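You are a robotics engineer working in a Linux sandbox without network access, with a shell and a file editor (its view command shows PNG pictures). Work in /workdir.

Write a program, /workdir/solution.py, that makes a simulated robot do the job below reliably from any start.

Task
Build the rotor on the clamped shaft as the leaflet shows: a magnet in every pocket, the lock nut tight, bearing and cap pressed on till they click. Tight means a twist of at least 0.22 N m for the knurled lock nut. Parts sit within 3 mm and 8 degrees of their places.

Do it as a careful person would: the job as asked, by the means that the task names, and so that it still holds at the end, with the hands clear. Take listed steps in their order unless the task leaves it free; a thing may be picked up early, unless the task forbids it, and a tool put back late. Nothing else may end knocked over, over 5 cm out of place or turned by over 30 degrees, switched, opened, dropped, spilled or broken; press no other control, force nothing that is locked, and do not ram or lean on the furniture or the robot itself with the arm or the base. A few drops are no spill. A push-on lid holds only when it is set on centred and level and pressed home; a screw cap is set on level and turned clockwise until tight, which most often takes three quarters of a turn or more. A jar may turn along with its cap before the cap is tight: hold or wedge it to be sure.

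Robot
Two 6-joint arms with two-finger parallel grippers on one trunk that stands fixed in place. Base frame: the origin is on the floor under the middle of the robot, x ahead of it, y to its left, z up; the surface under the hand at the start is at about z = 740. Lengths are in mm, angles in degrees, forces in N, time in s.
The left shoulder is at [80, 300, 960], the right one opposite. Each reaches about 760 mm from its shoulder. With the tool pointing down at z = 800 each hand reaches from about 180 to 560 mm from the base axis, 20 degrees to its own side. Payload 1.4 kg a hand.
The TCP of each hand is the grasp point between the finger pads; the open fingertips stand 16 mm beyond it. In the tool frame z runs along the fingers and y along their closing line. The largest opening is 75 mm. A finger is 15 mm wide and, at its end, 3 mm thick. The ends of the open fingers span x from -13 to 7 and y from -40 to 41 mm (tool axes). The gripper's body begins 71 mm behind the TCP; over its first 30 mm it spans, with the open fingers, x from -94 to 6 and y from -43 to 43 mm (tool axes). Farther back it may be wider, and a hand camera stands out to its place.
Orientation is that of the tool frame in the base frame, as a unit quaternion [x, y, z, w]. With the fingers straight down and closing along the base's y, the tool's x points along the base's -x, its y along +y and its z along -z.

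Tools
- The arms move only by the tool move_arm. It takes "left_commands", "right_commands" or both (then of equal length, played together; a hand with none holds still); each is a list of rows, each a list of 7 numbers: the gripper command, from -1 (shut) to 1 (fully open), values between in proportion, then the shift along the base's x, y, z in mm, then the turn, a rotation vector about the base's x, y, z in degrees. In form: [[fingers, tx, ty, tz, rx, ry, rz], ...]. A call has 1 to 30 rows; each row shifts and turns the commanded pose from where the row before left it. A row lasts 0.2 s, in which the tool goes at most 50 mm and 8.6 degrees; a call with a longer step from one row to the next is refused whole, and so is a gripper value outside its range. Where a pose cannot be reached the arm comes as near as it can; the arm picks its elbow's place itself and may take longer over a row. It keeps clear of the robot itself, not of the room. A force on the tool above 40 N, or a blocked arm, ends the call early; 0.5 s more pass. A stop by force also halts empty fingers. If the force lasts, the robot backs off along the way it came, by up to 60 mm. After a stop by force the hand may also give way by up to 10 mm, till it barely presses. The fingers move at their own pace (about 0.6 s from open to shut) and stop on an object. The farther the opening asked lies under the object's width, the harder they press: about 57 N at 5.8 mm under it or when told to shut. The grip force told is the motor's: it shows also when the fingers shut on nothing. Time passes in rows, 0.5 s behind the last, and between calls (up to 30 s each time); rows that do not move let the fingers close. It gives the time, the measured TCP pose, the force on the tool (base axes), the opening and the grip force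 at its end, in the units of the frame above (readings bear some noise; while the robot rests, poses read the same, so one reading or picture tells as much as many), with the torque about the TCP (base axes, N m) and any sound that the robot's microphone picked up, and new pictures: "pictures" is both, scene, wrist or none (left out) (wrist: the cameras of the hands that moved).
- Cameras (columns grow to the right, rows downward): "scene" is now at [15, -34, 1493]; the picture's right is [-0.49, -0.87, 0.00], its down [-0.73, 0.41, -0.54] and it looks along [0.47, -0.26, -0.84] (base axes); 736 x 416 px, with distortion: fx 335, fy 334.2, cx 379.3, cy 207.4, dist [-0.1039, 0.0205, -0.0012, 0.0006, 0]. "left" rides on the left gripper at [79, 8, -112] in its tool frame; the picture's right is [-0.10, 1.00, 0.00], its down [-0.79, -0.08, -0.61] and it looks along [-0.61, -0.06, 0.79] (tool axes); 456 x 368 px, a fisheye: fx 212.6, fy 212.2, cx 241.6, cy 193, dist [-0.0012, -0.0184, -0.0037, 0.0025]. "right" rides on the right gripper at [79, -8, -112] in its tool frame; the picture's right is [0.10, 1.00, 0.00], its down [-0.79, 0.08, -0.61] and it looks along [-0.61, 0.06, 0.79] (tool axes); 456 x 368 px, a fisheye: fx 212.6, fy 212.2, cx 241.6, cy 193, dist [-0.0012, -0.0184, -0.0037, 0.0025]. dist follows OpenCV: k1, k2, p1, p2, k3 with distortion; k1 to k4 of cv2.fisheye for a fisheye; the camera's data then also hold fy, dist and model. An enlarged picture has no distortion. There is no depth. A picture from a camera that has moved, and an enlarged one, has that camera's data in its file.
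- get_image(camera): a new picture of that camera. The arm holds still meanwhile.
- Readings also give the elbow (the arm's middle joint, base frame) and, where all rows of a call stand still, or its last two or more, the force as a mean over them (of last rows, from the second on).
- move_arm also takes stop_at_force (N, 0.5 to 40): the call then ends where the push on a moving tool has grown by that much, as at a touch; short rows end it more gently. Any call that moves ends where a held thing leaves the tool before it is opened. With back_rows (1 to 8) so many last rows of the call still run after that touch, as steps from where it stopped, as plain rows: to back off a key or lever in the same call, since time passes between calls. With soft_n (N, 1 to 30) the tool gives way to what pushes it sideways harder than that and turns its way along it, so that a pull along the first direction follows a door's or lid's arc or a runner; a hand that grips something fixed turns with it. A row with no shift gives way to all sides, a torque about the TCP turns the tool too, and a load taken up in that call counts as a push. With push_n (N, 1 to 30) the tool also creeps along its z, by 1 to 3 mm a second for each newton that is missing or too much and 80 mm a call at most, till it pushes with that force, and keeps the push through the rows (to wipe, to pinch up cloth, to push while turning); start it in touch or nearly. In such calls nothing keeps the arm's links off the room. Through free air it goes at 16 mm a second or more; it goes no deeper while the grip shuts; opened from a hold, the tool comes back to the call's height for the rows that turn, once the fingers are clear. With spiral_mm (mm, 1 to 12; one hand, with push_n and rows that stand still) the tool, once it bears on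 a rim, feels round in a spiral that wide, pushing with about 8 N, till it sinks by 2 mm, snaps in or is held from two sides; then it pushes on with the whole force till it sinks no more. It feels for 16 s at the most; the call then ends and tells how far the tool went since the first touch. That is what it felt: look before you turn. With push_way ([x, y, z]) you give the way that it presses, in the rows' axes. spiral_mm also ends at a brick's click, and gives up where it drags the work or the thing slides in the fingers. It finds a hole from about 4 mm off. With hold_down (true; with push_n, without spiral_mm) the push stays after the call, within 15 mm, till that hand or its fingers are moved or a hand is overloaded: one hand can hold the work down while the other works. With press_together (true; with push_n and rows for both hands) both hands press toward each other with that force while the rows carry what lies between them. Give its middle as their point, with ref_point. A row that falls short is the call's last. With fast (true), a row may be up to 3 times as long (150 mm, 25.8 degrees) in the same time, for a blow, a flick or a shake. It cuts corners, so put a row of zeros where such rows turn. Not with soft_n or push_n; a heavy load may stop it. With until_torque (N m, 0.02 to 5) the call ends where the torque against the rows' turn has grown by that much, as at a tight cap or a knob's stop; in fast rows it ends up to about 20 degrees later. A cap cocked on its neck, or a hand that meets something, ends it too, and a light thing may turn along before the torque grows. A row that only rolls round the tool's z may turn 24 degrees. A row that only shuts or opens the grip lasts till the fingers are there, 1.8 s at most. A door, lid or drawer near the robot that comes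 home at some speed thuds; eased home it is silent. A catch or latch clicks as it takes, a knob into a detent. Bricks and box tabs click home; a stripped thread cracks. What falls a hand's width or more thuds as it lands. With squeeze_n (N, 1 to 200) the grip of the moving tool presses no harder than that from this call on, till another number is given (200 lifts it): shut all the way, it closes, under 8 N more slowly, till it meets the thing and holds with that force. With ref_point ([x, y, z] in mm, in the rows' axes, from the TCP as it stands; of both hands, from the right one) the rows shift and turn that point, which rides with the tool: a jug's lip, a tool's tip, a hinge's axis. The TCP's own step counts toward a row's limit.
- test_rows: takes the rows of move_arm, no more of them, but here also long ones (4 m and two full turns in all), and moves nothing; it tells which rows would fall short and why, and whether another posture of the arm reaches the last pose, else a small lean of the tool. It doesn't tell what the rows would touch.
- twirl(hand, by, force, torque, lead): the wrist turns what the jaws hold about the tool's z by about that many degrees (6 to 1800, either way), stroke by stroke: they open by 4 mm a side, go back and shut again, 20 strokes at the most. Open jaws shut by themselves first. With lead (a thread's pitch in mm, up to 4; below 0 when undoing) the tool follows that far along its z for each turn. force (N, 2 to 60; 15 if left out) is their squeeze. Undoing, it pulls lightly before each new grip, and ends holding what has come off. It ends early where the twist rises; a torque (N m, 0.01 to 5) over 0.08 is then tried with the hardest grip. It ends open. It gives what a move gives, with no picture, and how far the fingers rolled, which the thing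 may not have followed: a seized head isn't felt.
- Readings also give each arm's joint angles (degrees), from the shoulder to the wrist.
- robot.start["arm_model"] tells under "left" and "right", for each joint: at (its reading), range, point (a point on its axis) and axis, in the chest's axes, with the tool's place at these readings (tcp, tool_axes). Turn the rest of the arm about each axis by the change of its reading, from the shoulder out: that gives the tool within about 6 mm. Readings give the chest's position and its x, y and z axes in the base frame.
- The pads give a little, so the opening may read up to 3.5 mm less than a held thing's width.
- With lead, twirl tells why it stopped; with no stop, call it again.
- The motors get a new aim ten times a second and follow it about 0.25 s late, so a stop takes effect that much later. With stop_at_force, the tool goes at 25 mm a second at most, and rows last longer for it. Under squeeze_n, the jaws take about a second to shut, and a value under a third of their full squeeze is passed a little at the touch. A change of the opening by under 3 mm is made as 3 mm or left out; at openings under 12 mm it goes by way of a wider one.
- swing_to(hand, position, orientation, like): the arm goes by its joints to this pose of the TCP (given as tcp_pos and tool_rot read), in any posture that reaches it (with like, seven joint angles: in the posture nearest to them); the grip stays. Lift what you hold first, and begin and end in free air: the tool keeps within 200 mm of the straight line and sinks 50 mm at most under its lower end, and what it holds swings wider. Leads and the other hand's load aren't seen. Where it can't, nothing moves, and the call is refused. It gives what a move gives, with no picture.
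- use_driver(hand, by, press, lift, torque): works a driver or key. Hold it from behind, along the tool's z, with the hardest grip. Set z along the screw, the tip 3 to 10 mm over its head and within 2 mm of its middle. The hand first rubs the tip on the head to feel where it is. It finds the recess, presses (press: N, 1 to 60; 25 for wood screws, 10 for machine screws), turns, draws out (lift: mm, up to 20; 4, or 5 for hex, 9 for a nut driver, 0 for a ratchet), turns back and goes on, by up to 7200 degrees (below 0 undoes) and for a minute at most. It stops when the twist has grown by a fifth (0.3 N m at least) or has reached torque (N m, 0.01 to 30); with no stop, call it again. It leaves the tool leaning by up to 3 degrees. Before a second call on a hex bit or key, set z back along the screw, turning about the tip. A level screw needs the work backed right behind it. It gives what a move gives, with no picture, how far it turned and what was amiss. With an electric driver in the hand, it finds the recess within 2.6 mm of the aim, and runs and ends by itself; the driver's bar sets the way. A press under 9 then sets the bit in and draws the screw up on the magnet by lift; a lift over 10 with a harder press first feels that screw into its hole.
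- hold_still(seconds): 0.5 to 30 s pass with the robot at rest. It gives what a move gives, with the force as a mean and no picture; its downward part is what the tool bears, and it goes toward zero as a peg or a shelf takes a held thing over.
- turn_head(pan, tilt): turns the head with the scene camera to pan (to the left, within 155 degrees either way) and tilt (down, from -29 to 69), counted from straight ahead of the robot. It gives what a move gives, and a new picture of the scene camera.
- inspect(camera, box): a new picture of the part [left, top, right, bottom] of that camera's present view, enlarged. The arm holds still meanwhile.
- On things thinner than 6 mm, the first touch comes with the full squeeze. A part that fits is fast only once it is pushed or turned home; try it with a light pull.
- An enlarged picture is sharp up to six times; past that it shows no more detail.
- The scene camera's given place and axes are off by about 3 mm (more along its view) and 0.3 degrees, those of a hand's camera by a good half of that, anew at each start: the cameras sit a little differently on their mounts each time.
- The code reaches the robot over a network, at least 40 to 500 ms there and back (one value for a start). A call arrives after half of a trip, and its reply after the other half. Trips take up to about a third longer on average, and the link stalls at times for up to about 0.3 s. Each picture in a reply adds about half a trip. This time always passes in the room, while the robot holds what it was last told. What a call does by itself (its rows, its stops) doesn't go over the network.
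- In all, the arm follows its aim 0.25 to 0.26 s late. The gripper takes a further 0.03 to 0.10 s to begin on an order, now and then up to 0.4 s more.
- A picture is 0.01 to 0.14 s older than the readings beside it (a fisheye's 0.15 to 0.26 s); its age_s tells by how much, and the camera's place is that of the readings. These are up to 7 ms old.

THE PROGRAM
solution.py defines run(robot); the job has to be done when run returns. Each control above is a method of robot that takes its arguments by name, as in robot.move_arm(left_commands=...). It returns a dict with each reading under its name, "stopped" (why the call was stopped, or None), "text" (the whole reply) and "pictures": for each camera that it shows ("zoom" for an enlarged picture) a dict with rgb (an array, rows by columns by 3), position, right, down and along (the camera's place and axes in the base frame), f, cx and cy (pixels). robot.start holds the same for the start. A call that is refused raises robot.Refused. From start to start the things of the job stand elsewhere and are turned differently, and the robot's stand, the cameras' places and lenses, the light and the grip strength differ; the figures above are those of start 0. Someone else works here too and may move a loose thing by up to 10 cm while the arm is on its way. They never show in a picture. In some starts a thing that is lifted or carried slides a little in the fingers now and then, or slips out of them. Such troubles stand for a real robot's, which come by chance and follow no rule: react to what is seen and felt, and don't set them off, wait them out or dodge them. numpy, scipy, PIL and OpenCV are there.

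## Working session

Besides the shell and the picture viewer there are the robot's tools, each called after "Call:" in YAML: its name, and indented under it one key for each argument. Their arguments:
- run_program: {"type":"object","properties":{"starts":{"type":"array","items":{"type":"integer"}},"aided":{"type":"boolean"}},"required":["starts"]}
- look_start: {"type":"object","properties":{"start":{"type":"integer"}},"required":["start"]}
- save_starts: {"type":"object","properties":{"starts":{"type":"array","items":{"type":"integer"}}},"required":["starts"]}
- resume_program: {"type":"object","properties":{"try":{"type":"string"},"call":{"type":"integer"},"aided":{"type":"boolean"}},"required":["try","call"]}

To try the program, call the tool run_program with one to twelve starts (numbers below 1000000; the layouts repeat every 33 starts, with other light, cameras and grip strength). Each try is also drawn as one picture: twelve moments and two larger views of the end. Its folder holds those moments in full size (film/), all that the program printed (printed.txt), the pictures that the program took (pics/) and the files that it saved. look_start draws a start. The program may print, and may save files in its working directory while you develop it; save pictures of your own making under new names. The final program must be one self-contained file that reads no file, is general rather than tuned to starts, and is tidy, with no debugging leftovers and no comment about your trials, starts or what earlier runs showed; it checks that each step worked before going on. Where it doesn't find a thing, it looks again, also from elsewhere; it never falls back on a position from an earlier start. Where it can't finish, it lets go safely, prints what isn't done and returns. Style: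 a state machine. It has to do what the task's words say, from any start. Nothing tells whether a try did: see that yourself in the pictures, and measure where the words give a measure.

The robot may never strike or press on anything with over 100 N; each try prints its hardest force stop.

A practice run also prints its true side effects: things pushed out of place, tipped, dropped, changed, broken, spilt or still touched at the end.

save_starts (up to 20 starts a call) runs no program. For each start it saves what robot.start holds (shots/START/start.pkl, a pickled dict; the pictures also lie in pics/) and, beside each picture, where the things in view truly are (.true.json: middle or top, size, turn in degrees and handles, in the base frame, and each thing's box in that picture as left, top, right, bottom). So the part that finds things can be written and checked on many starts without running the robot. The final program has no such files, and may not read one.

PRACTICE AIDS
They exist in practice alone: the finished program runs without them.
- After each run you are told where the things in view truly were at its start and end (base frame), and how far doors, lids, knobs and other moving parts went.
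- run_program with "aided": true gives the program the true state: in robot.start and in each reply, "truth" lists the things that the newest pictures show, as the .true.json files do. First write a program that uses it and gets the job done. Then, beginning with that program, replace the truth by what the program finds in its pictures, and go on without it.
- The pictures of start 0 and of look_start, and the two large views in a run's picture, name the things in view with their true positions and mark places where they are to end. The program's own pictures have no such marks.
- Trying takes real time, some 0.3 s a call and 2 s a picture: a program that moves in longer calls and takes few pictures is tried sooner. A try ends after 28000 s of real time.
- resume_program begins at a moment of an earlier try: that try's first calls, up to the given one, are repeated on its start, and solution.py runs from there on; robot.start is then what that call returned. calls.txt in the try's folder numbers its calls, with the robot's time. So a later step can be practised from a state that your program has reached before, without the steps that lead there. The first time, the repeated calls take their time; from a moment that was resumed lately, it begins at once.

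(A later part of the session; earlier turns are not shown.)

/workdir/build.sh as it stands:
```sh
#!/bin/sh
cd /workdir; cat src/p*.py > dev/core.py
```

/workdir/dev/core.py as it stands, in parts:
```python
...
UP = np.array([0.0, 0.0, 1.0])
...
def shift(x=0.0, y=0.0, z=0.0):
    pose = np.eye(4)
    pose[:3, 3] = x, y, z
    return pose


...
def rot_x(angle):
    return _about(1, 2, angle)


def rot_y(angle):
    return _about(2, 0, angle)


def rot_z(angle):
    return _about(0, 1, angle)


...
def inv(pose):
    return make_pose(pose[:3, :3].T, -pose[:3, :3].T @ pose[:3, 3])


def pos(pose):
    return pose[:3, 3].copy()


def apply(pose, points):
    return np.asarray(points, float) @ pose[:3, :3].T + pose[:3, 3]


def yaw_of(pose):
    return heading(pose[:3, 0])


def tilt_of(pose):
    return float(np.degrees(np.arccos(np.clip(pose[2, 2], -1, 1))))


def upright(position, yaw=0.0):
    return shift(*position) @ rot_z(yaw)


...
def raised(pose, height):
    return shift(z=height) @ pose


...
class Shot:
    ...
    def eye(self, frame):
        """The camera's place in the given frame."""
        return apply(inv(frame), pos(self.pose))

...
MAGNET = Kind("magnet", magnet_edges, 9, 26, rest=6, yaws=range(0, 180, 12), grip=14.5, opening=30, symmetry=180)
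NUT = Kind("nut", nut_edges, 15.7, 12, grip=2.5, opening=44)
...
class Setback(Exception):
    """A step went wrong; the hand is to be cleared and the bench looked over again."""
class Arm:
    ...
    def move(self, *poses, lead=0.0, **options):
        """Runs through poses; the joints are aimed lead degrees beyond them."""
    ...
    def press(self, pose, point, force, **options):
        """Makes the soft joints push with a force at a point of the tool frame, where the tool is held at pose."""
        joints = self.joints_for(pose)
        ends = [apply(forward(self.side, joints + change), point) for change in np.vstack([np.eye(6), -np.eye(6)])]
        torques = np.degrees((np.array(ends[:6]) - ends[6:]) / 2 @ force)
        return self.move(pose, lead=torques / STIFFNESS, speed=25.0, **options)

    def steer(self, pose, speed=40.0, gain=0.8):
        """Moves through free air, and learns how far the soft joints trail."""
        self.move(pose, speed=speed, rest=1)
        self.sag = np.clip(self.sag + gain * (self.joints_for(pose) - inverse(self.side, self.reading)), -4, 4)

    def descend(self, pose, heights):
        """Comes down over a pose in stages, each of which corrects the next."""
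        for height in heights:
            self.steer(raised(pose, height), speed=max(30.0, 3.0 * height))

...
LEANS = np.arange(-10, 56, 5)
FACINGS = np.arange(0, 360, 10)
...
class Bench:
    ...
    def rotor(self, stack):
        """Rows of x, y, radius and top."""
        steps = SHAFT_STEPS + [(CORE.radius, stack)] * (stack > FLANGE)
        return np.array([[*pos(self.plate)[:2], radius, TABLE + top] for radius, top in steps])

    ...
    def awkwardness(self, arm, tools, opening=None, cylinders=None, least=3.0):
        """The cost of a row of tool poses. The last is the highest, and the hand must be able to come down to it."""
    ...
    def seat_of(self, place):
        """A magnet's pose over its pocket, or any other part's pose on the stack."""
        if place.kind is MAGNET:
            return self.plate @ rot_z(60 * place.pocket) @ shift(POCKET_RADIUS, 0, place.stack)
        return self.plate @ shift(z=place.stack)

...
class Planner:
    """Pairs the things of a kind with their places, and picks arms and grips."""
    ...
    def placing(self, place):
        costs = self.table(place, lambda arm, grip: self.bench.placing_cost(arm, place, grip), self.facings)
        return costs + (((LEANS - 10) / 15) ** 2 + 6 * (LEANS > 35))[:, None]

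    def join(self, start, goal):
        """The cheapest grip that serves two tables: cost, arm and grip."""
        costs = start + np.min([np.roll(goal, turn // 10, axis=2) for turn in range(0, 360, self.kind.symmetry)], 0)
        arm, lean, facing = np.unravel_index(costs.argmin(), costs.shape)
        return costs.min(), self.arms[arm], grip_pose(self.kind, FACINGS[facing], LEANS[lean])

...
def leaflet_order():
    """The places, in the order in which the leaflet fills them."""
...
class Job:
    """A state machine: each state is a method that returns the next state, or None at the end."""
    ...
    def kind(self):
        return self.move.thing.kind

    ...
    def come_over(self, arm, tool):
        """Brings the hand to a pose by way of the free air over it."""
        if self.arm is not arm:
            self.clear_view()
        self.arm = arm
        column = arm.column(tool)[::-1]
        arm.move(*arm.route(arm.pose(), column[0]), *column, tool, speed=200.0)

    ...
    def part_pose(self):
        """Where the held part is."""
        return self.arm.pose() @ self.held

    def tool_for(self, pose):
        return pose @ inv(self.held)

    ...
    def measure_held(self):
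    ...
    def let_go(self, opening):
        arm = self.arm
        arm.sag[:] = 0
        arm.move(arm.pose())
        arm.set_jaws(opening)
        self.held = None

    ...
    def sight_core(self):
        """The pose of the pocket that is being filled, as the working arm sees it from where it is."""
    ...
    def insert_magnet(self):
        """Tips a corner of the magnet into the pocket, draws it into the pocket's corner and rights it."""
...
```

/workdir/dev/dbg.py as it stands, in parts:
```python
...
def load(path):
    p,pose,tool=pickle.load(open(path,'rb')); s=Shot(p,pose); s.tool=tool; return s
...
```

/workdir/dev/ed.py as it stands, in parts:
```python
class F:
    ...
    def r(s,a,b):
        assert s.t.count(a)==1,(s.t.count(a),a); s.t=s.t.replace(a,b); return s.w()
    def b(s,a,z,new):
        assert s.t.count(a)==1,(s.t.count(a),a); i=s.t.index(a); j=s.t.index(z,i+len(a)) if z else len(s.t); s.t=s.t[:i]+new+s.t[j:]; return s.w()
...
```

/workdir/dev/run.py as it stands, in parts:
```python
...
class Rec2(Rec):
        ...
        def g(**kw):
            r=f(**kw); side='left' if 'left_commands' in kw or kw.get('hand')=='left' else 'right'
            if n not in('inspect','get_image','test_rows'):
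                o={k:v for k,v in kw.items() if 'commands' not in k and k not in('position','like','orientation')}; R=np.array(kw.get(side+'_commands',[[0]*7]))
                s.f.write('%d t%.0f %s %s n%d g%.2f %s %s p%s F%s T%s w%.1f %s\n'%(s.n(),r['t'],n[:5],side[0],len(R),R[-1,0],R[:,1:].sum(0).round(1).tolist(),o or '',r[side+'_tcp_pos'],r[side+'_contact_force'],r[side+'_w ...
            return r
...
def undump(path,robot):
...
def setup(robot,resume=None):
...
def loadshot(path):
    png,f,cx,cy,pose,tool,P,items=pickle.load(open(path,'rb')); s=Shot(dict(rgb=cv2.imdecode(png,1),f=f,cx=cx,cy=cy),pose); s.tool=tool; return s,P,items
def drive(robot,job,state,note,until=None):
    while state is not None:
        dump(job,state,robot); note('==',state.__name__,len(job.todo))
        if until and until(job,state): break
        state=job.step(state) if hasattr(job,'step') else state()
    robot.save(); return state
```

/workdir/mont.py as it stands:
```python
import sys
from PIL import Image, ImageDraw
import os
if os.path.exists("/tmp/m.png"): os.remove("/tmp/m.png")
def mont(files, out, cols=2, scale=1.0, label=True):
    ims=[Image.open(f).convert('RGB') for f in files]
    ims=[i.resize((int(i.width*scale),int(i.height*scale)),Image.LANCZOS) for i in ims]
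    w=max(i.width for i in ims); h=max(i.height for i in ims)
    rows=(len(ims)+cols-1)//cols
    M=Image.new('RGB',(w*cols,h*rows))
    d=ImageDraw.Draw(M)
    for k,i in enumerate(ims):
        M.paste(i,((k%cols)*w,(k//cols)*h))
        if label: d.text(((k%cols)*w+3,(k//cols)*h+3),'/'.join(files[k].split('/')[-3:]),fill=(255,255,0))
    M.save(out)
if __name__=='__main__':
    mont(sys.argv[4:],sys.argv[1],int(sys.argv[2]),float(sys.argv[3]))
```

```bash
cd /workdir && cat dev/run.py dev/ed.py dev/mag.py dev/t_pk.py dev/t_plan.py; cat solution.py; cat runs/041_start0/solution.py
```

```text
import sys,os,io,traceback,time; sys.path.insert(0,'/workdir/dev')
import core
from dbg import *
class Rec2(Rec):
    def __init__(s,robot,n=0): super().__init__(robot); s.n0=n; s.f=open('log.txt','w')
    def __getattr__(s,n):
        f=Rec.__getattr__(s,n)
        def g(**kw):
            r=f(**kw); side='left' if 'left_commands' in kw or kw.get('hand')=='left' else 'right'
            if n not in('inspect','get_image','test_rows'):
                o={k:v for k,v in kw.items() if 'commands' not in k and k not in('position','like','orientation')}; R=np.array(kw.get(side+'_commands',[[0]*7]))
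                s.f.write('%d t%.0f %s %s n%d g%.2f %s %s p%s F%s T%s w%.1f %s\n'%(s.n(),r['t'],n[:5],side[0],len(R),R[-1,0],R[:,1:].sum(0).round(1).tolist(),o or '',r[side+'_tcp_pos'],r[side+'_contact_force'],r[side+'_wrist_torque'],r[side+'_grip_width'],extra(r) or '')); s.f.flush()
            return r
        return g
    def n(s): return s.n0+len(s.log)
def dump(job,state,robot):
    class P(pickle.Pickler):
        def persistent_id(s,o):
            if o is robot: return ('robot',)
            if isinstance(o,Kind): return ('kind',[k for k,v in vars(core).items() if v is o][0])
            if isinstance(o,Shot) or isinstance(o,np.ndarray) and o.size>1e5:
                key=BIG.get(id(o))
                if key is None:
                    key=BIG[id(o)]=(os.path.abspath('big%d.npz'%len(BIG)),o)
                    if isinstance(o,Shot): np.savez_compressed(key[0],rgb=o.rgb,k=[o.f,o.cx,o.cy],pose=o.pose)
                    else: np.savez_compressed(key[0],a=o)
                return ('big',key[0])
    os.makedirs('st',exist_ok=True)
    P(open('st/%d.pkl'%robot.n(),'wb')).dump((job,state.__name__))
BIG={}
def undump(path,robot):
    memo={}
    class U(pickle.Unpickler):
        def persistent_load(s,p):
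            if p[0]=='robot': return robot
            if p[0]=='kind': return getattr(core,p[1])
            if p[1] not in memo:
                z=np.load(p[1]); memo[p[1]]=z['a'] if 'a' in z else Shot(dict(rgb=z['rgb'],f=z['k'][0],cx=z['k'][1],cy=z['k'][2]),z['pose'])
            return memo[p[1]]
    job,name=U(open(path,'rb')).load(); return job,getattr(job,name)
def fmt(x):
    if isinstance(x,np.ndarray) and x.shape==(4,4): return pp(x)
    if isinstance(x,(float,np.floating)): return '%.2f'%x
    return str(x)
def setup(robot,resume=None):
    n=int(resume.split('/')[-1]) if resume else 0
    robot=Rec2(robot,n); LOG=open('notes.txt','w'); os.makedirs('sh',exist_ok=True)
    def note(*items,shot=None,edges=None,match=None,kind=None):
        LOG.write('%d '%robot.n()+' '.join(map(fmt,items))+'\n'); LOG.flush()
        if shot is not None:
            name='sh/%04d_%s'%(robot.n(),items[0]); im=shot.rgb
            if match is not None:
                if edges is None: edges=kind.edges(shot.eye(match.pose))
                im=draw(shot,edges,match.pose,match.hits if match.hits is not None and len(match.hits)==len(edges) else None)
            cv2.imwrite(name+'.jpg',im[...,::-1],[1,90])
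            pickle.dump((cv2.imencode('.png',shot.rgb)[1],shot.f,shot.cx,shot.cy,shot.pose,getattr(shot,'tool',None),None if match is None else match.pose,[fmt(i) for i in items]),open(name+'.pk','wb'))
    core.note=note
    if resume: job,state=undump('/workdir/runs/%s/st/%s.pkl'%tuple(resume.split('/')),robot)
    else: job=core.Job(robot); state=job.start
    return robot,job,state,note
def loadshot(path):
    png,f,cx,cy,pose,tool,P,items=pickle.load(open(path,'rb')); s=Shot(dict(rgb=cv2.imdecode(png,1),f=f,cx=cx,cy=cy),pose); s.tool=tool; return s,P,items
def drive(robot,job,state,note,until=None):
    while state is not None:
        dump(job,state,robot); note('==',state.__name__,len(job.todo))
        if until and until(job,state): break
        state=job.step(state) if hasattr(job,'step') else state()
    robot.save(); return state
class F:
    def __init__(s,p): s.p='/workdir/src/'+[f for f in __import__('os').listdir('/workdir/src') if f.startswith(p)][0]; s.t=open(s.p).read()
    def r(s,a,b):
        assert s.t.count(a)==1,(s.t.count(a),a); s.t=s.t.replace(a,b); return s.w()
    def b(s,a,z,new):
        assert s.t.count(a)==1,(s.t.count(a),a); i=s.t.index(a); j=s.t.index(z,i+len(a)) if z else len(s.t); s.t=s.t[:i]+new+s.t[j:]; return s.w()
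    def w(s): open(s.p,'w').write(s.t); return s
import sys,re
for p in sys.argv[1:]:
    out=[]
    for l in open(p+'/notes.txt'):
        w=l.split(); v=[[float(x) for x in g.split()] for g in re.findall(r'\[([-\d. e]+)\]',l)]
        if w[1]=='carry': pk=w[3]
        if w[1]=='over' and v: out.append('\n%s pk%s o%.0f,%.0f,%.0f'%(w[0],pk,*v[0]))
        if w[1]=='push': out.append('%.0f,%.0f,%.0f'%tuple(v[0]))
        if w[1]=='in': out.append('IN')
        if w[1]=='SETBACK': out.append('\n'+l.strip()[:110])
    print(p,' '.join(out))
from run import *
import time
for n in (0,1,2,3,5,10):
    job,_=undump('/workdir/runs/041_start5/st/132.pkl',None); b=job.bench
    b.plate=upright([{0:505,1:405,2:455,3:505,5:455,10:405}[n],{0:-80,1:-130,2:-30,3:-130,5:-80,10:-30}[n],740],180)
    pl=Planner(b,job.arms,MAGNET); out=[]
    for p in leaflet_order():
        if p.kind is MAGNET:
            c=pl.placing(p); out.append(''.join('LR'[a]+'%d-%d '%(LEANS[np.isfinite(c[a]).any(1)].min(),LEANS[np.isfinite(c[a]).any(1)].max()) for a in (0,1) if np.isfinite(c[a]).any())+'(%.0f)'%c.min())
    print(pos(b.plate)[:2],' | '.join(out))
import sys,glob; sys.path.insert(0,'/workdir/dev')
from run import *
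import core
from multiprocessing import Pool
K={k.name:k for k in (CORE,DISC,NUT,BEARING,CAP)}
class R: start=pickle.load(open('/workdir/shots/14/start.pkl','rb'))
def lay(n):
    d,plate,things,tray=pickle.load(open('/workdir/dev/lay/%d.pkl'%n,'rb')); s=Shot(*pickle.load(open(d,'rb')))
    H=Head(None); H.overview=lambda:s; H.survey(); b=Bench(H,plate)
    b.things=[Thing(K[k],P) for k,P in things]+[Thing(MAGNET,tray@shift(*x)) for x in TRAY_SLOTS]
    b.fixtures=[[*apply(tray,x)[:2],38,TABLE+14] for x in TRAY_SLOTS]
    return b,[Arm(R,1),Arm(R,-1)]
def desc(m): return '%s%s%d:%.0f'%('>' if m.relay else '',m.arm.name[0].upper(),round(np.degrees(np.arccos(-m.grip[2,2]))),m.cost)
def one(n):
    t=time.time(); b,arms=lay(n); todo=leaflet_order(); out='%d'%n
    for k in (CORE,DISC,NUT,BEARING,CAP,MAGNET):
        out+=' |'+k.name[:2]
        if k is MAGNET: b.things=[x for x in b.things if x.kind not in(DISC,)]; b.stack=75
        for m in sorted(Planner(b,arms,k).moves(todo),key=lambda m:todo.index(m.place)): out+=' '+desc(m)
    return out+' (%.0fs)'%(time.time()-t)
if __name__=='__main__':
  for l in Pool(2).map(one,[int(x) for x in sys.argv[1:]] or [0,1,2,3,4,5,6,7,8,9,10,14]): print(l)
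import sys; sys.path.insert(0,'/workdir/dev')
from run import *
def run(robot):
    robot,job,state,note=setup(robot,'041_start5/132')
    mh=job.measure_held
    def m():
        mh(); P=job.part_pose(); c=apply(P,[0,0,13]); T=[t for t in robot.log[-1][2].get('truth',[]) if 'magnet b' in t['name']]
        if T and job.kind is MAGNET:
            t=min(T,key=lambda t:np.linalg.norm(t['centre']-c)); note('TRUTH',(c-t['centre'])@P[:3,:3],'tilt',tilt_of(P),t['tilt'],'yaw',wrap(2*(yaw_of(P)+90-t['yaw']))/2)
    core.Job.measure_held=lambda s:m()
    try: drive(robot,job,state,note,lambda j,s:len(j.todo)<=4)
    except Exception: print(traceback.format_exc()[-300:])
    print('left',len(job.todo),'setbacks',job.setbacks)
import sys; sys.path.insert(0,'/workdir/dev')
from run import *
def run(robot):
    robot,job,state,note=setup(robot)
    try: drive(robot,job,state,note)
    except Exception: print(traceback.format_exc()[-300:])
    print('left',len(job.todo),'setbacks',job.setbacks)
```

View /workdir/start0/pics/000_scene.png

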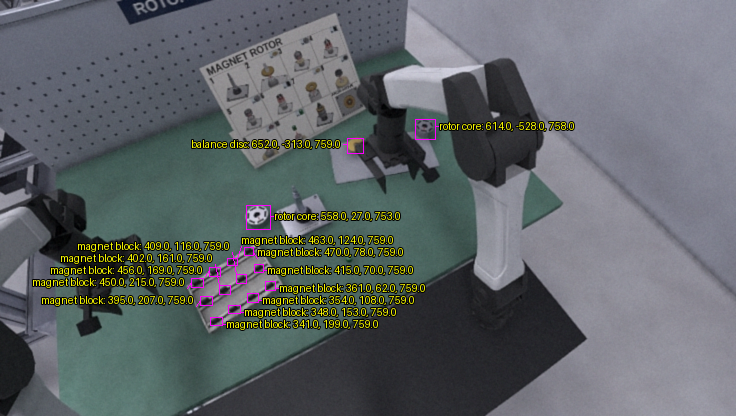

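```bash
cd /workdir/dev && ../build.sh && python - <<'E'
import pickle,glob
from run import *
for n in (0,1,2,3,4,5,6,7,8,9,10,14):
    d,plate,things,tray=pickle.load(open('/workdir/dev/lay/%d.pkl'%n,'rb')); print(n,pos(plate).round(),round(yaw_of(plate)),'tray',pos(tray).round(),round(yaw_of(tray)))
E
python t_pk.py; python mag.py ../runs/041_start* ../runs/043_start5 ../runs/044_start5 | cut -c1-200 | tail -50
```

```text
0 [508. -80. 740.] 180 tray [405. 137. 746.] 8
1 [ 403. -121.  740.] 180 tray [454. 113. 746.] 8
2 [458. -32. 740.] 180 tray [503. 217. 746.] 152
3 [ 464. -132.  740.] -180 tray [376.  43. 746.] 158
4 [455. -35. 740.] -180 tray [558. 182. 746.] 150
5 [455. -83. 740.] -180 tray [443.  86. 746.] 10
6 [451. -83. 740.] 180 tray [425. 168. 746.] 18
7 [460.  70. 740.] 180 tray [556. 245. 746.] 22
8 [502. -36. 742.] -180 tray [407. 176. 746.] 158
9 [455.  73. 742.] 180 tray [490. 319. 746.] 22
10 [447. 332. 740.] -135 tray [237. 391. 746.] 24
14 [455. -27. 740.] 180 tray [405. 198. 746.] 20
[505. -80.] L30-55 R20-55 (3) | R20-55 (3) | (inf) | (inf) | R25-25 (3) | L25-55 (3) | L30-55 R10-55 (2) | R10-55 (2) | L50-55 (15) | L45-55 R35-55 (4) | R25-55 (3) | L25-55 (3)
[ 405. -130.] L20-55 R20-55 (3) | R20-55 (3) | R-10-25 (1) | R10-25 (2) | L40-55 R0-25 (1) | L20-55 R-10-35 (1) | L25-55 R-10-55 (2) | R-10-55 (2) | L40-55 R-10-55 (2) | L35-55 R10-55 (2) | L45-55 R5-55 (1) | L20-55 R-10-45 (1)
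[455. -30.] L20-55 R20-55 (3) | R20-55 (3) | (inf) | L25-25 (3) | L-10-45 R20-25 (3) | L20-55 R0-25 (3) | L10-55 R5-55 (2) | R5-55 (2) | L35-55 (4) | L25-55 R30-55 (3) | R25-55 (2) | L10-55 R-10--5 (2)
[ 505. -130.] L40-55 R20-55 (3) | R20-55 (3) | (inf) | R25-25 (5) | R15-25 (2) | L30-55 R-10-50 (3) | L45-55 R5-55 (2) | R5-55 (2) | L55-55 (20) | R30-55 (3) | R20-55 (2) | L35-55 R-10-40 (4)
[455. -80.] L20-55 R20-55 (3) | R20-55 (3) | R15-25 (8) | R20-25 (3) | R15-25 (2) | L20-55 R-10-35 (2) | L20-55 R0-55 (2) | R0-55 (2) | L40-55 (12) | L35-55 R25-55 (2) | R15-55 (2) | L20-55 R-10-35 (2)
[405. -30.] L20-55 R20-55 (3) | L25-25 R20-55 (3) | L25-25 R-10-30 (3) | L10-25 R20-25 (2) | L-10-55 R10-25 (1) | L20-55 R-10-25 (1) | L0-55 R0-55 (2) | L30-55 R0-55 (2) | L25-55 R-10-20 (2) | L15-55 R20-55 (2) | L-10-55 R15-55 (2) | L5-55 R-10-55 (2)
../runs/041_start0 IN IN IN 
216 SETBACK the magnet is not in the hand
../runs/041_start1 IN 
129 SETBACK magnet stuck
../runs/041_start2 
74 SETBACK no disc is to be seen 
137 SETBACK the right arm was stopped: stopped in row 6 (right hand): the held thing left the tool; the comman IN IN IN IN 
333 SETBACK magnet stuck
../runs/041_start4 
54 SETBACK no disc is to be seen IN IN IN 
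206 SETBACK magnet stuck
../runs/041_start5 IN IN 
152 SETBACK magnet stuck
../runs/041_start6 IN IN IN IN 
299 SETBACK magnet stuck
../runs/043_start5 
151 pk1 o-0,7,4 5,5,-2 6,8,-2 7,12,-3 5,12,-4 5,12,-8 IN 
183 pk5 o1,7,6 5,8,-8 5,11,-8 5,13,-9 5,13,-10 4,13,-14 IN 
213 pk0 o0,8,7 2,4,-2 
221 pk0 o2,5,2 4,4,-2 9,8,-3 
230 pk0 o1,7,5 2,3,-2 
232 SETBACK the magnet does not go into its pocket
../runs/044_start5 
151 pk1 o1,6,3 -0,7,-2 4,10,-4 4,11,-5 4,10,-6 3,10,-8 IN 
183 pk5 o0,7,8 -2,6,-1 -2,7,-0 -2,8,-0 0,11,-2 -2,11,-2 -2,9,-2 -6,5,-2 
197 pk5 o2,7,3 -5,5,-0 
205 pk5 o-0,6,4 -4,5,-0 
207 SETBACK the magnet does not go into its pocket
```

```bash
cd /workdir/runs/044_start5 && awk '$1>=170 && $1<=207' notes.txt | cut -c1-150; awk '$1>=192 && $1<=198' log.txt | cut -c1-190
```

```text
170 see magnet 0.97 [502.0 78.5 744.6 y9.4 t0.0,-0.2]
173 grip 16.80 [1.2 -0.6 -2.3 y0.0 t0.3,0.1]
175 == carry 15
176 held 1.00 [0.3 0.0 1.6 y-0.2 t-0.3,-0.5]
176 carry 0.46 5 180
176 == insert_magnet 15
179 held 1.00 [0.1 -0.0 -0.2 y0.1 t-0.0,-0.1]
180 core 0.77 [1.4 0.9 0.9 y1.4 t0.1,-0.3]
183 over [0.43 6.97 8.3 ]
184 push 1 (0, 0, -3) [-1.81  6.01 -0.63] [-1.06 -0.18  2.4 ]
185 push 1 (1, 1, -3) [-2.05  7.42 -0.42] [-0.73 -0.97  3.4 ]
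186 push 1 (2, 2, -3) [-1.9   8.04 -0.16] [-2.81 -1.69  2.99]
187 push 0.50 (1, 2, -3) [ 0.39 10.62 -1.76] [4.72 1.22 1.12]
188 push 0 (0, 1.5, -3.5) [-1.63 11.24 -1.58] [1.8  0.66 1.41]
189 push 0 (0, 0, -4) [-1.54  8.91 -1.75] [2.57 0.77 2.71]
190 push 0 (-2, -2, -3) [-6.35  5.13 -1.94] [3.09 1.62 2.31]
193 held 0.97 [-0.1 -0.0 0.1 y-0.2 t-0.1,0.1]
194 core 0.78 [0.5 0.2 0.3 y1.5 t0.1,-0.3]
197 over [2.36 6.75 3.25]
198 push 1 (0, 0, -3) [-5.22  5.01 -0.09] [-0.63 -0.44  1.  ]
201 held 0.97 [-0.0 0.0 0.1 y-0.0 t0.1,0.0]
202 core 0.81 [0.2 -0.6 0.4 y1.6 t0.1,-0.3]
205 over [-0.1   6.    4.34]
206 push 1 (0, 0, -3) [-3.83  5.39 -0.23] [0.31 0.51 1.5 ]
207 SETBACK the magnet does not go into its pocket
192 t351 move_ l n2 g-1.00 [1.9, 1.1, 2.3, 0.3, 0.1, -1.4]  p[440.3, -67.1, 871.6] F[-0.6, -1.1, -0.4] T[-0.05, 0.02, 0.01] w16.8 
195 t353 move_ l n5 g-1.00 [-3.5, 2.9, -5.0, -7.3, -11.6, 2.1]  p[436.3, -62.8, 860.6] F[-0.8, -0.8, 0.2] T[0.0, 0.01, 0.01] w16.8 
196 t354 move_ l n2 g-1.00 [0.3, -0.8, -0.3, -0.4, -0.5, 0.4]  p[436.9, -63.1, 861.1] F[0.8, -1.4, -0.6] T[0.04, 0.04, 0.01] w16.8 
197 t355 move_ l n2 g-1.00 [-0.1, -0.7, -3.7, -0.1, -0.1, 0.0]  p[435.8, -62.7, 857.7] F[1.0, -1.4, -0.6] T[0.01, 0.01, 0.0] w16.8 
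198 t356 move_ l n3 g-1.00 [0.8, -1.1, -14.6, -0.1, -0.1, 0.0]  p[440.7, -67.8, 854.4] F[0.7, -0.3, 1.0] T[0.04, -0.01, 0.02] w16.8 
```

```bash
cd /workdir/dev && python - <<'E'
from ed import F
f=F('p3')
f.r('''        self.yaws, self.grip, self.opening, self.symmetry = yaws, grip, opening, symmetry
''','''        self.yaws, self.grip, self.opening, self.symmetry = yaws, grip, opening, symmetry

    def width(self, grip):
        """The part's width between the jaws; grip is the tool's pose in the part's frame."""
        return 5 if self is MAGNET and abs(grip[0, 1]) > 0.7 else round(2 * self.radius)
''')
f=F('p6')
f.b('def tilted_entry','class Thing:','''class Entry:
    """How a magnet is tipped, away from the shaft and endways, so that one corner goes first into its pocket."""

    def __init__(self, grip, end):
        self.tips = (8.0, 12.0) if MAGNET.width(grip) < 9 else (10.0, 7.0)
        self.mirror = np.array([1, end, 1])
        self.corner = self.mirror * [2.5, 9, 0]

    def pose(self, corner=(2.5, 9, 0), tipped=1.0):
        """The magnet in its pocket's frame, with that corner at the given point."""
        return (shift(*self.mirror * corner) @ rot_y(self.tips[0] * tipped)
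                @ rot_x(-self.mirror[1] * self.tips[1] * tipped) @ shift(*-self.corner))


''')
f.b('    def placing_cost','        turns = (30','''    def entries(self, arm, place, grip):
        """The ways to bring a magnet into its pocket as (cost, entry), the cheapest first."""
        options = []
        for entry in (Entry(grip, 1), Entry(grip, -1)):
            stations = shift(z=-7), entry.pose((2.5, 9, -4), 0.5), entry.pose((2.5, 9, -2)), shift(z=20)
            tools = [self.seat_of(place) @ station @ grip for station in stations]
            options.append((self.awkwardness(arm, tools, MAGNET.width(grip), self.rotor(place.stack), 1.0), entry))
        return sorted(options, key=lambda option: option[0])

    def placing_cost(self, arm, place, grip):
        """The cost of bringing a part to its place; grip is the tool's pose in that place's frame."""
        if place.kind is MAGNET:
            return self.entries(arm, place, grip)[0][0]
        seat = self.seat_of(place)
''')
f.r('''        """A magnet is gripped by its narrow edges only."""
        return (0, 180) if''','''        """A magnet is gripped squarely, by its faces or by its edges."""
        return (0, 90, 180, 270) if''')
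E
cat > t_pk.py <<'E'
from run import *
import time
job,_=undump('/workdir/runs/041_start5/st/132.pkl',None); b=job.bench
for x,y,yaw in ((505,-80,180),(405,-130,180),(455,-30,180),(505,-130,180),(505,70,180),(447,332,-135)):
    b.plate=upright([x,y,740],yaw)
    pl=Planner(b,job.arms,MAGNET); out=[]
    for p in leaflet_order()[:8]:
        if p.kind is MAGNET:
            c=pl.placing(p); s=''
            for nm,ix in (('e',[0,18]),('f',[9,27])):
                d=c[:,:,ix]; s+=''.join(nm+'LR'[a]+'%d-%d(%.0f) '%(LEANS[np.isfinite(d[a]).any(1)].min(),LEANS[np.isfinite(d[a]).any(1)].max(),d[a].min()) for a in (0,1) if np.isfinite(d[a]).any())
            out.append(s)
    print(x,y,'| '.join(out))
E
../build.sh; python t_pk.py
```

```text
505 -80 eL30-55(3) eR20-55(3) fL30-55(5) fR25-55(3) | eR20-55(3) fL30-55(4) fR25-55(3) | fR25-55(3) | eR25-25(3) fL45-55(14) fR30-55(5) | eR20-25(3) fL30-55(4) fR25-55(3) | eL25-55(3) fL55-55(18) fR25-55(3) 
405 -130 eL20-55(3) eR20-55(3) fL25-55(3) fR25-55(3) | eR20-55(3) fL25-55(3) fR25-55(3) | eR-10-25(1) fR25-55(3) | eR0-25(1) fL30-55(4) fR25-55(3) | eL35-55(10) eR0-25(1) fL25-55(3) fR25-55(3) | eL20-55(3) eR-10-40(1) fR25-55(3) 
455 -30 eL20-55(3) eR20-55(3) fL25-55(3) fR25-55(3) | eL20-25(6) eR20-55(3) fL25-55(3) fR25-55(3) | eL25-25(3) eR-10-30(3) fL50-55(17) fR25-55(3) | eL20-25(3) eR15-25(2) fL25-55(3) fR25-55(3) | eL-10-45(5) eR20-25(2) fL25-55(3) fR25-55(4) | eL20-55(3) eR-5-25(4) fL25-55(3) fR25-55(3) 
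505 -130 eL40-55(12) eR20-55(3) fL40-55(13) fR25-55(3) | eR20-55(3) fL40-55(12) fR25-55(3) | eR0-25(3) fR25-55(3) | eR20-25(2) fL55-55(16) fR25-55(6) | eR15-25(2) fL35-55(5) fR25-55(3) | eL30-55(4) eR-10-50(2) fR25-55(3) 
505 70 eL20-55(3) eR30-55(4) fL25-55(3) fR35-55(5) | eL-10-25(3) eR25-55(3) fL25-55(3) fR55-55(20) | eL20-25(2) fL25-55(3) fR30-55(4) | eL20-25(3) fL25-55(3) fR50-55(14) | eL0-25(4) fL25-55(3) | eL20-55(3) fL25-55(3) fR30-55(5) 
447 332 eL20-55(3) fL25-55(3) | eL-10-25(1) fL25-55(3) | eL0-25(1) fL25-55(3) | eL-10-25(1) fL25-55(3) | eL-10-50(1) fL25-55(3) | eL20-55(3) fL25-55(3) 
```

```bash
cd /workdir/dev && python - <<'E'
from ed import F
f=F('p7')
f.b('# Where the magnet\'s leading','class Job:','''# Where a magnet's leading corner is set down in the pocket; then where that corner is aimed, how far the magnet is
# still tipped, and the force on it.
LANDING = np.array([0.3, 5.5, 0.0])
PUSHES = [(1.5, 6.5, 1, (0.5, 0.5, -2.5)), (2.5, 9, 1, (1.5, 1, -3)), (2.5, 9, 1, (2, 2.5, -3)),
          (2.5, 9, 0.5, (1, 2.5, -3)), (2.5, 9, 0, (0, 1.5, -3.5)), (2.5, 9, 0, (0, 0, -4)),
          (2.5, 9, 0, (-2, -2, -3)), (2.5, 9, 0, (2, -2, -3)), (2.5, 9, 0, (-2, 2.5, -3)), (2.5, 9, 0, (0, 0, -4))]


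''')
f.b('    def insert_magnet','    def check_pocket','''    def insert_magnet(self):
        arm, place = self.arm, self.move.place
        over = self.tool_for(raised(self.bench.seat_of(place), 18))
        entries = [entry for cost, entry in self.bench.entries(arm, place, inv(self.held)) if np.isfinite(cost)]
        self.come_over(arm, raised(over, 4))
        for entry in (entries * 3)[:3]:
            arm.steer(over)
            self.measure_held()
            pocket = self.sight_core()
            if self.feel_into(pocket, entry):
                arm.move(self.tool_for(raised(pocket, -12)), speed=20.0)
                note("in", inv(pocket) @ self.part_pose())
                self.let_go(MAGNET.width(inv(self.held)) + 8)
                return self.check_pocket
            arm.move(self.tool_for(raised(pocket, 4)), self.tool_for(raised(pocket, 15)), speed=30.0)
        raise Setback("the magnet does not go into its pocket")

    def feel_into(self, pocket, entry):
        """Dips a corner of the magnet into the pocket, draws it into the pocket's corner and rights the magnet."""
        def corner():
            return apply(inv(pocket) @ self.part_pose(), entry.corner) * entry.mirror

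        arm = self.arm
        arm.descend(self.tool_for(pocket @ entry.pose(LANDING)), (12, 7, 3))
        note("over", corner(), self.move.place.pocket, arm.name, MAGNET.width(inv(self.held)), tilt_of(self.held @ rot_x(180)), entry.mirror[1])
        arm.move(self.tool_for(pocket @ entry.pose(LANDING - 2.5 * UP)), speed=15.0)
        note("push", corner())
        for x, y, tipped, force in PUSHES:
            arm.press(self.tool_for(pocket @ entry.pose((x, y, min(corner()[2], -1)), tipped)),
                      apply(self.held, entry.corner * tipped), pocket[:3, :3] @ (entry.mirror * force))
            note("push", corner(), arm.force @ pocket[:3, :3])
            if tipped == 0 and corner()[2] < -6.5:
                return True
            if np.abs(corner()[:2] - [2.5, 9]).max() > 7:
                break
        return False

''')
f.r('''                move.place, move.turn = place, rot_z(turn)
''','''                move.place, self.held = place, self.held @ rot_z(-turn)
''')
f.r(' @ rot_z(turn) @ self.move.turn)',' @ rot_z(turn))')
f.r('''        if abs(arm.width + 1 - 2 * kind.radius) > 3:
            raise Setback("the grip on the %s missed" % kind.name)''','''        if not arm.holds(kind.width(grip)):
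            raise Setback("the grip on the %s missed" % kind.name)''')
f.r('''        if abs(arm.width + 1 - 2 * kind.radius) > 3:
            raise Setback("the %s is not in''','''        if not arm.holds(kind.width(inv(self.held))):
            raise Setback("the %s is not in''')
f.r('if abs(arm.width + 1 - 2 * NUT.radius) > 3:','if not arm.holds(2 * NUT.radius):')
f.r('''        return edges[(edges[:, 2] < 13) | (np.abs(edges[:, 4]) > 0.9)]''','''        return edges[(edges[:, 2] < 13) | (np.abs(edges[:, 4]) > 0.9) & (abs(eye[0]) > abs(eye[1]))]''')
F('p6').r('self.turn, self.tries = None, 0','self.tries = 0')
F('p5').r('''    def parking(self):''','''    def holds(self, width):
        """Whether the jaws stand as they do when shut on a thing this wide."""
        return abs(self.width + 1 - width) < min(3.0, 0.4 * width)

    def parking(self):''')
E
cat > mag.py <<'E'
import sys,re
full='-v' in sys.argv
for p in sys.argv[1:]:
    if p[0]=='-': continue
    T=[]; S=[]
    for l in open(p+'/notes.txt'):
        w=l.split(); v=[[float(x) for x in g.split()] for g in re.findall(r'\[([-\d. e]+)\]',l)]
        if w[1]=='over' and v and len(v[0])==3:
            e=l.split(']')[1].split(); T.append(dict(n=w[0],key='pk%s%s%s%.0f%s'%(e[0],e[1][0].upper(),'f' if e[2]=='5' else 'e',float(e[3]),'+' if e[4]=='1' else '-'),tr=[v[0]],ok=False,k=0))
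        if w[1]=='push': T[-1]['tr'].append(v[0]); T[-1]['k']+=1
        if w[1]=='in': T[-1]['ok']=True
        if w[1]=='SETBACK': S.append(l.strip()[:70])
    out=[]; last=None
    for t in T:
        if t['key'][:-1]!=last: out.append(' '+t['key'][:-1]+':'); last=t['key'][:-1]
        out.append(t['key'][-1]+(str(t['k']) if t['ok'] else 'X'))
    print(p[-11:],''.join(out),S)
    if full:
        for t in T:
            if not t['ok']: print('  ',t['n'],t['key'],' '.join('%.0f,%.0f,%.0f'%tuple(v) for v in t['tr']))
E
cat > ../solution.py <<'E'
import sys; sys.path.insert(0,'/workdir/dev')
from run import *
def run(robot):
    robot,job,state,note=setup(robot)
    fi=Job.feel_into
    def many(s,pocket,entry):
        arm,place=s.arm,s.move.place
        es=[e for c,e in s.bench.entries(arm,place,inv(s.held)) if np.isfinite(c)]
        if not getattr(s.move,'done',0):
            s.move.done=1
            for e in (es*2)[:2][::-1]:
                if fi(s,pocket,e): note('in')
                arm.move(s.tool_for(raised(pocket,4)),s.tool_for(raised(pocket,15)),speed=30.)
                arm.steer(s.tool_for(raised(s.bench.seat_of(place),18))); s.measure_held(); pocket[:]=s.sight_core()
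        return fi(s,pocket,entry)
    Job.feel_into=many
    pl=Planner.placing
    def placing(s,place):
        c=pl(s,place)
        if s.kind is MAGNET: c=c+2.5*np.isin(FACINGS,(0,180))
        return c
    Planner.placing=placing
    try: drive(robot,job,state,note,lambda j,s:len(j.todo)<=4)
    except Exception: print(traceback.format_exc()[-300:])
    print('left',len(job.todo),'setbacks',job.setbacks)
E
../build.sh; time python t_plan.py 0 3 7
```

```text
0 |co R30:2 R30:2 |di R30:2 R25:1 |nu R15:0 |be R15:0 |ca R15:0 |ma R30:7 R30:7 R30:8 R20:6 R20:6 L30:7 R15:4 R15:4 R15:4 R25:6 L30:6 L30:6 (29s)
3 |co >R50:9 R10:0 |di R10:0 R10:0 |nu R10:2 |be R30:2 |ca R20:1 |ma R20:6 R20:6 R5:4 R10:4 R10:4 R5:4 R15:4 R20:4 R10:4 R15:4 R10:4 R10:4 (46s)
7 |co R30:2 >L20:5 |di R25:1 L20:1 |nu R25:1 |be R25:1 |ca R25:1 |ma L30:7 L5:4 L15:5 L15:5 L5:4 L25:7 L10:4 L10:4 L15:4 L20:5 L10:4 L20:4 (47s)
real	1m16.412s
user	2m1.302s
sys	0m0.752s
```

Call:
run_program:
  starts: [0,5]

```text
start 0: the program ran to its end; ended at 373 s after 166 calls; force stops 0; side effects: none; picture: runs/045_start0/film.png
truly, at the start (base frame, mm): balance disc middle [652.0, -313.0, 759.0], turned -107.0 degrees; rotor core middle [558.0, 27.0, 753.0], turned -82.0 degrees; magnet block middle [341.0, 199.0, 759.0], turned -82.0 degrees; magnet block middle [348.0, 153.0, 759.0], turned -82.0 degrees; magnet block middle [354.0, 108.0, 759.0], turned -82.0 degrees; magnet block middle [361.0, 62.0, 759.0], turned -82.0 degrees; magnet block middle [395.0, 207.0, 759.0], turned -82.0 degrees; magnet block middle [402.0, 161.0, 759.0], turned -82.0 degrees; balance disc middle [625.0, -404.0, 759.0], turned -107.0 degrees; rotor core middle [614.0, -528.0, 758.0], turned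 -132.0 degrees; magnet block middle [409.0, 116.0, 759.0], turned -82.0 degrees; magnet block middle [415.0, 70.0, 759.0], turned -82.0 degrees; magnet block middle [450.0, 215.0, 759.0], turned -82.0 degrees; magnet block middle [456.0, 169.0, 759.0], turned -82.0 degrees; magnet block middle [463.0, 124.0, 759.0], turned -82.0 degrees; magnet block middle [470.0, 78.0, 759.0], turned -82.0 degrees
truly, at the end (base frame, mm): balance disc middle [505.0, -80.0, 787.0], turned -136.0 degrees; rotor core middle [505.0, -80.0, 802.0], turned -90.0 degrees; magnet block middle [341.0, 199.0, 759.0], turned -82.0 degrees; magnet block middle [348.0, 153.0, 759.0], turned -82.0 degrees; magnet block middle [354.0, 108.0, 759.0], turned -82.0 degrees; magnet block middle [361.0, 62.0, 759.0], turned -82.0 degrees; magnet block middle [395.0, 207.0, 759.0], turned -82.0 degrees; magnet block middle [402.0, 161.0, 759.0], turned -82.0 degrees; balance disc middle [625.0, -404.0, 759.0], turned -107.0 degrees; rotor core middle [614.0, -528.0, 758.0], turned -132.0 degrees; magnet block middle [409.0, 116.0, 759.0], turned -82.0 degrees; magnet block middle [415.0, 70.0, 759.0], turned -82.0 degrees; magnet block middle [450.0, 215.0, 759.0], turned -82.0 degrees; magnet block middle [456.0, 169.0, 759.0], turned -82.0 degrees; magnet block middle [463.0, 124.0, 759.0], turned -82.0 degrees; magnet block middle [470.0, 78.0, 759.0], turned -82.0 degrees
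left 17 setbacks 3

start 5: the program ran to its end; ended at 445 s after 253 calls; force stops 0; side effects: ro magnet8 is still touched; picture: runs/045_start5/film.png
truly, at the start (base frame, mm): balance disc middle [521.0, -267.0, 759.0], turned -90.0 degrees; rotor core middle [313.0, -110.0, 753.0], turned -64.0 degrees; magnet block middle [381.0, 150.0, 759.0], turned -81.0 degrees; magnet block middle [388.0, 105.0, 759.0], turned -81.0 degrees; magnet block middle [395.0, 60.0, 759.0], turned -81.0 degrees; magnet block middle [403.0, 14.0, 759.0], turned -81.0 degrees; magnet block middle [435.0, 159.0, 759.0], turned -81.0 degrees; magnet block middle [443.0, 114.0, 759.0], turned -81.0 degrees; balance disc middle [521.0, -362.0, 759.0], turned -90.0 degrees; rotor core middle [390.0, -429.0, 756.0], turned -120.0 degrees; magnet block middle [450.0, 68.0, 759.0], turned -81.0 degrees; magnet block middle [457.0, 23.0, 759.0], turned -81.0 degrees; magnet block middle [490.0, 168.0, 759.0], turned -81.0 degrees; magnet block middle [497.0, 122.0, 759.0], turned -81.0 degrees; magnet block middle [504.0, 77.0, 759.0], turned -81.0 degrees; magnet block middle [511.0, 32.0, 759.0], turned -81.0 degrees
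truly, at the end (base frame, mm): balance disc middle [455.0, -80.0, 787.0], turned -57.0 degrees; rotor core middle [455.0, -80.0, 802.0], turned -85.0 degrees; magnet block middle [381.0, 150.0, 759.0], turned -81.0 degrees; magnet block middle [388.0, 105.0, 759.0], turned -81.0 degrees; magnet block middle [395.0, 60.0, 759.0], turned -81.0 degrees; magnet block middle [442.0, -62.0, 802.0], turned 35.0 degrees; magnet block middle [435.0, 159.0, 759.0], turned -81.0 degrees; magnet block middle [442.0, 114.0, 759.0], turned -81.0 degrees; balance disc middle [521.0, -362.0, 759.0], turned -90.0 degrees; rotor core middle [390.0, -429.0, 756.0], turned -120.0 degrees; magnet block middle [450.0, 68.0, 759.0], turned -81.0 degrees; magnet block middle [457.0, 23.0, 759.0], turned -81.0 degrees; magnet block middle [451.0, -103.0, 834.0], turned -24.0 degrees; magnet block middle [497.0, 122.0, 759.0], turned -81.0 degrees; magnet block middle [504.0, 77.0, 759.0], turned -81.0 degrees; magnet block middle [511.0, 32.0, 759.0], turned -81.0 degrees
left 16 setbacks 1
```

```bash
cd /workdir && python dev/mag.py -v runs/045_start0 runs/045_start5; tail -12 runs/045_start0/notes.txt | cut -c1-150; grep -n "held\|grip\|core 0\|SETB" runs/045_start5/notes.txt | tail -22 | cut -c1-120
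```

```text
/045_start0  ['115 SETBACK the magnet is not where it was', '142 SETBACK the magnet is not where it was', '166 SETBACK the magnet is not where it was']
/045_start5  pk5Re6:+6+6+6 pk1Lf25:-X-X-X-X-X ['253 SETBACK the magnet does not go into its pocket']
   187 pk1Lf25- 2,4,5 0,3,3 4,5,2 6,7,2 7,10,1 6,16,1 2,13,3 2,13,3 -6,3,4
   202 pk1Lf25- 2,4,8 3,3,3 4,5,2 6,5,2 8,12,0 6,13,1 3,11,3 3,10,2 -5,3,4
   217 pk1Lf25- 1,5,5 2,3,4 4,8,1 6,11,1 7,14,-0 5,19,-3
   229 pk1Lf25- 0,5,5 2,4,4 4,6,2 8,10,1 8,14,-0 6,20,-3
   241 pk1Lf25- 1,5,7 1,4,3 3,4,2 6,6,2 9,10,1 7,15,1 4,14,3 3,13,3 0,6,4 8,3,3 1,11,2 3,9,2
142 == recover 17
155 overview
156 stock core 0.82 1.00 [619.6 -529.8 740.2 y138.2 t-0.4,-0.1]
157 stock disc 0.64 0.74 [626.8 -402.9 757.1 y0.0 t-0.5,0.4]
158 stock bearing 0.69 0.86 [561.5 -389.1 740.1 y0.0 t-0.4,0.3]
159 stock cap 0.86 1.00 [344.2 -131.0 740.0 y0.0 t-0.3,0.1]
160 stock nut 0.69 1.00 [457.3 -580.1 739.9 y0.0 t0.2,-0.4]
162 == choose 17
162 plan magnet 7.08 right [-0.0 -4.2 32.2 y-90.0 t0.0,24.2] [412.1 114.9 746.0 y8.4 t-0.0,-0.0] 5 False
162 == pick 17
166 see magnet 0.55 [409.5 115.4 746.6 y8.3 t-0.1,0.0]
166 SETBACK the magnet is not where it was
52:117 grip 16.80 [-0.5 0.0 -0.5 y0.0 t-0.1,-0.1]
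54:120 held 1.00 [-0.6 -1.1 0.8 y0.3 t0.6,-0.0]
57:123 held 0.71 [0.0 0.0 -0.0 y0.1 t0.1,-0.1]
58:124 core 0.86 [0.3 -0.5 0.7 y-0.2 t-0.0,0.1]
67:136 held 0.62 [0.0 -0.1 -0.1 y-0.2 t0.0,0.1]
68:137 core 0.89 [0.8 -0.3 1.0 y2.3 t0.0,0.0]
77:149 held 0.65 [-0.2 0.0 0.3 y0.1 t-0.1,-0.2]
78:150 core 0.90 [1.1 -0.8 1.0 y3.6 t0.0,0.0]
88:164 core 0.88 [1.5 -0.9 3.2 y6.0 t-0.1,0.0]
94:177 grip 3.60 [-1.1 0.4 0.2 y0.0 t0.0,0.1]
96:180 held 0.63 [2.7 -2.8 3.2 y-0.8 t-1.4,0.1]
99:183 held 0.63 [-0.0 -0.3 0.3 y0.1 t-0.0,-0.2]
100:184 core 0.84 [1.3 -0.8 1.3 y6.4 t0.3,-0.3]
110:198 held 0.59 [-0.7 -2.2 -2.9 y-0.4 t2.3,0.2]
111:199 core 0.82 [0.5 -1.3 1.0 y6.2 t0.2,-0.4]
121:213 held 0.59 [-0.5 -0.8 -0.1 y0.1 t0.6,-0.1]
122:214 core 0.82 [0.8 -0.7 1.2 y6.0 t0.3,-0.4]
129:225 held 0.59 [-0.6 0.3 0.6 y0.1 t1.5,-0.1]
130:226 core 0.85 [-0.2 -1.5 0.9 y5.1 t0.2,-0.4]
137:237 held 0.59 [-0.5 0.5 0.6 y-1.7 t1.9,-0.1]
138:238 core 0.85 [-0.0 -1.4 0.9 y4.7 t0.2,-0.4]
151:253 SETBACK the magnet does not go into its pocket
```

```bash
cd /workdir && python mont.py /tmp/a.png 4 0.75 runs/045_start0/sh/0166_see.jpg runs/045_start5/sh/017[14]_see.jpg runs/045_start5/sh/0180_held.jpg runs/045_start5/sh/0183_held.jpg runs/045_start5/sh/0184_core.jpg runs/045_start5/sh/0198_held.jpg runs/045_start5/sh/0237_held.jpg; ls runs/045_start5/sh | tail -22 | tr '\n' ' '; grep " see magnet" runs/045_start5/notes.txt
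```

```text
0180_held.jpg 0180_held.pk 0183_held.jpg 0183_held.pk 0184_core.jpg 0184_core.pk 0198_held.jpg 0198_held.pk 0199_core.jpg 0199_core.pk 0213_held.jpg 0213_held.pk 0214_core.jpg 0214_core.pk 0225_held.jpg 0225_held.pk 0226_core.jpg 0226_core.pk 0237_held.jpg 0237_held.pk 0238_core.jpg 0238_core.pk 111 see magnet 1.00 [401.5 13.0 747.4 y9.3 t0.1,-0.2]
114 see magnet 0.86 [401.0 13.4 747.8 y9.3 t0.1,-0.1]
171 see magnet 0.64 [486.7 172.6 746.1 y9.3 t0.1,0.0]
174 see magnet 0.58 [483.8 177.2 747.1 y9.4 t0.2,0.0]
```

View /tmp/a.png

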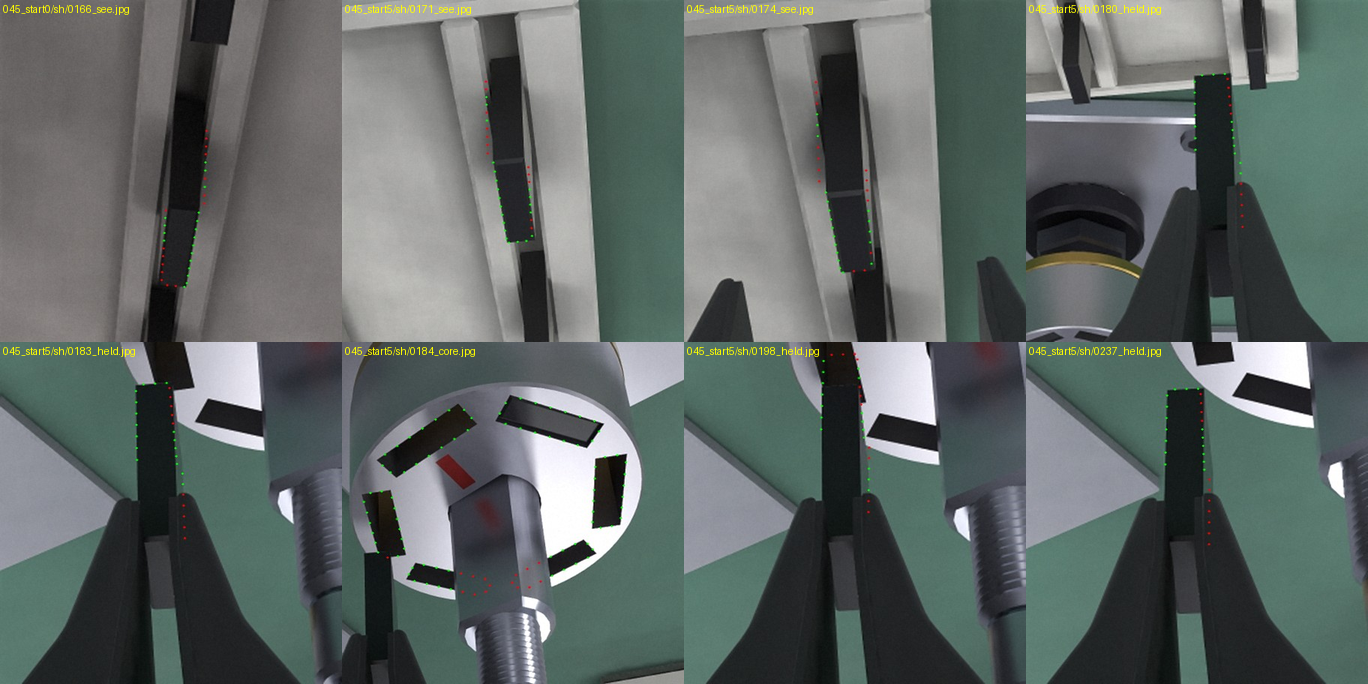

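```bash
cd /workdir/dev && python - <<'E'
from run import *
ims=[]
for f,box in (('0237_held',(150,40,290,200)),('0237_held',(150,230,290,390)),('0174_see',(150,50,290,210)),('0174_see',(160,230,300,390)),('0120_held',None)):
    s,P,_=loadshot('../runs/045_start5/sh/%s.pk'%f)
    im=(255*(s.rgb/255.)**0.55).astype(np.uint8)
    im=im[box[1]:box[3],box[0]:box[2]] if box else im[0:400,50:400]
    ims.append(cv2.resize(im,(280,320),interpolation=cv2.INTER_CUBIC))
cv2.imwrite('/tmp/a.png',np.hstack(ims)[...,::-1])
E
```

```text
(no output)
```

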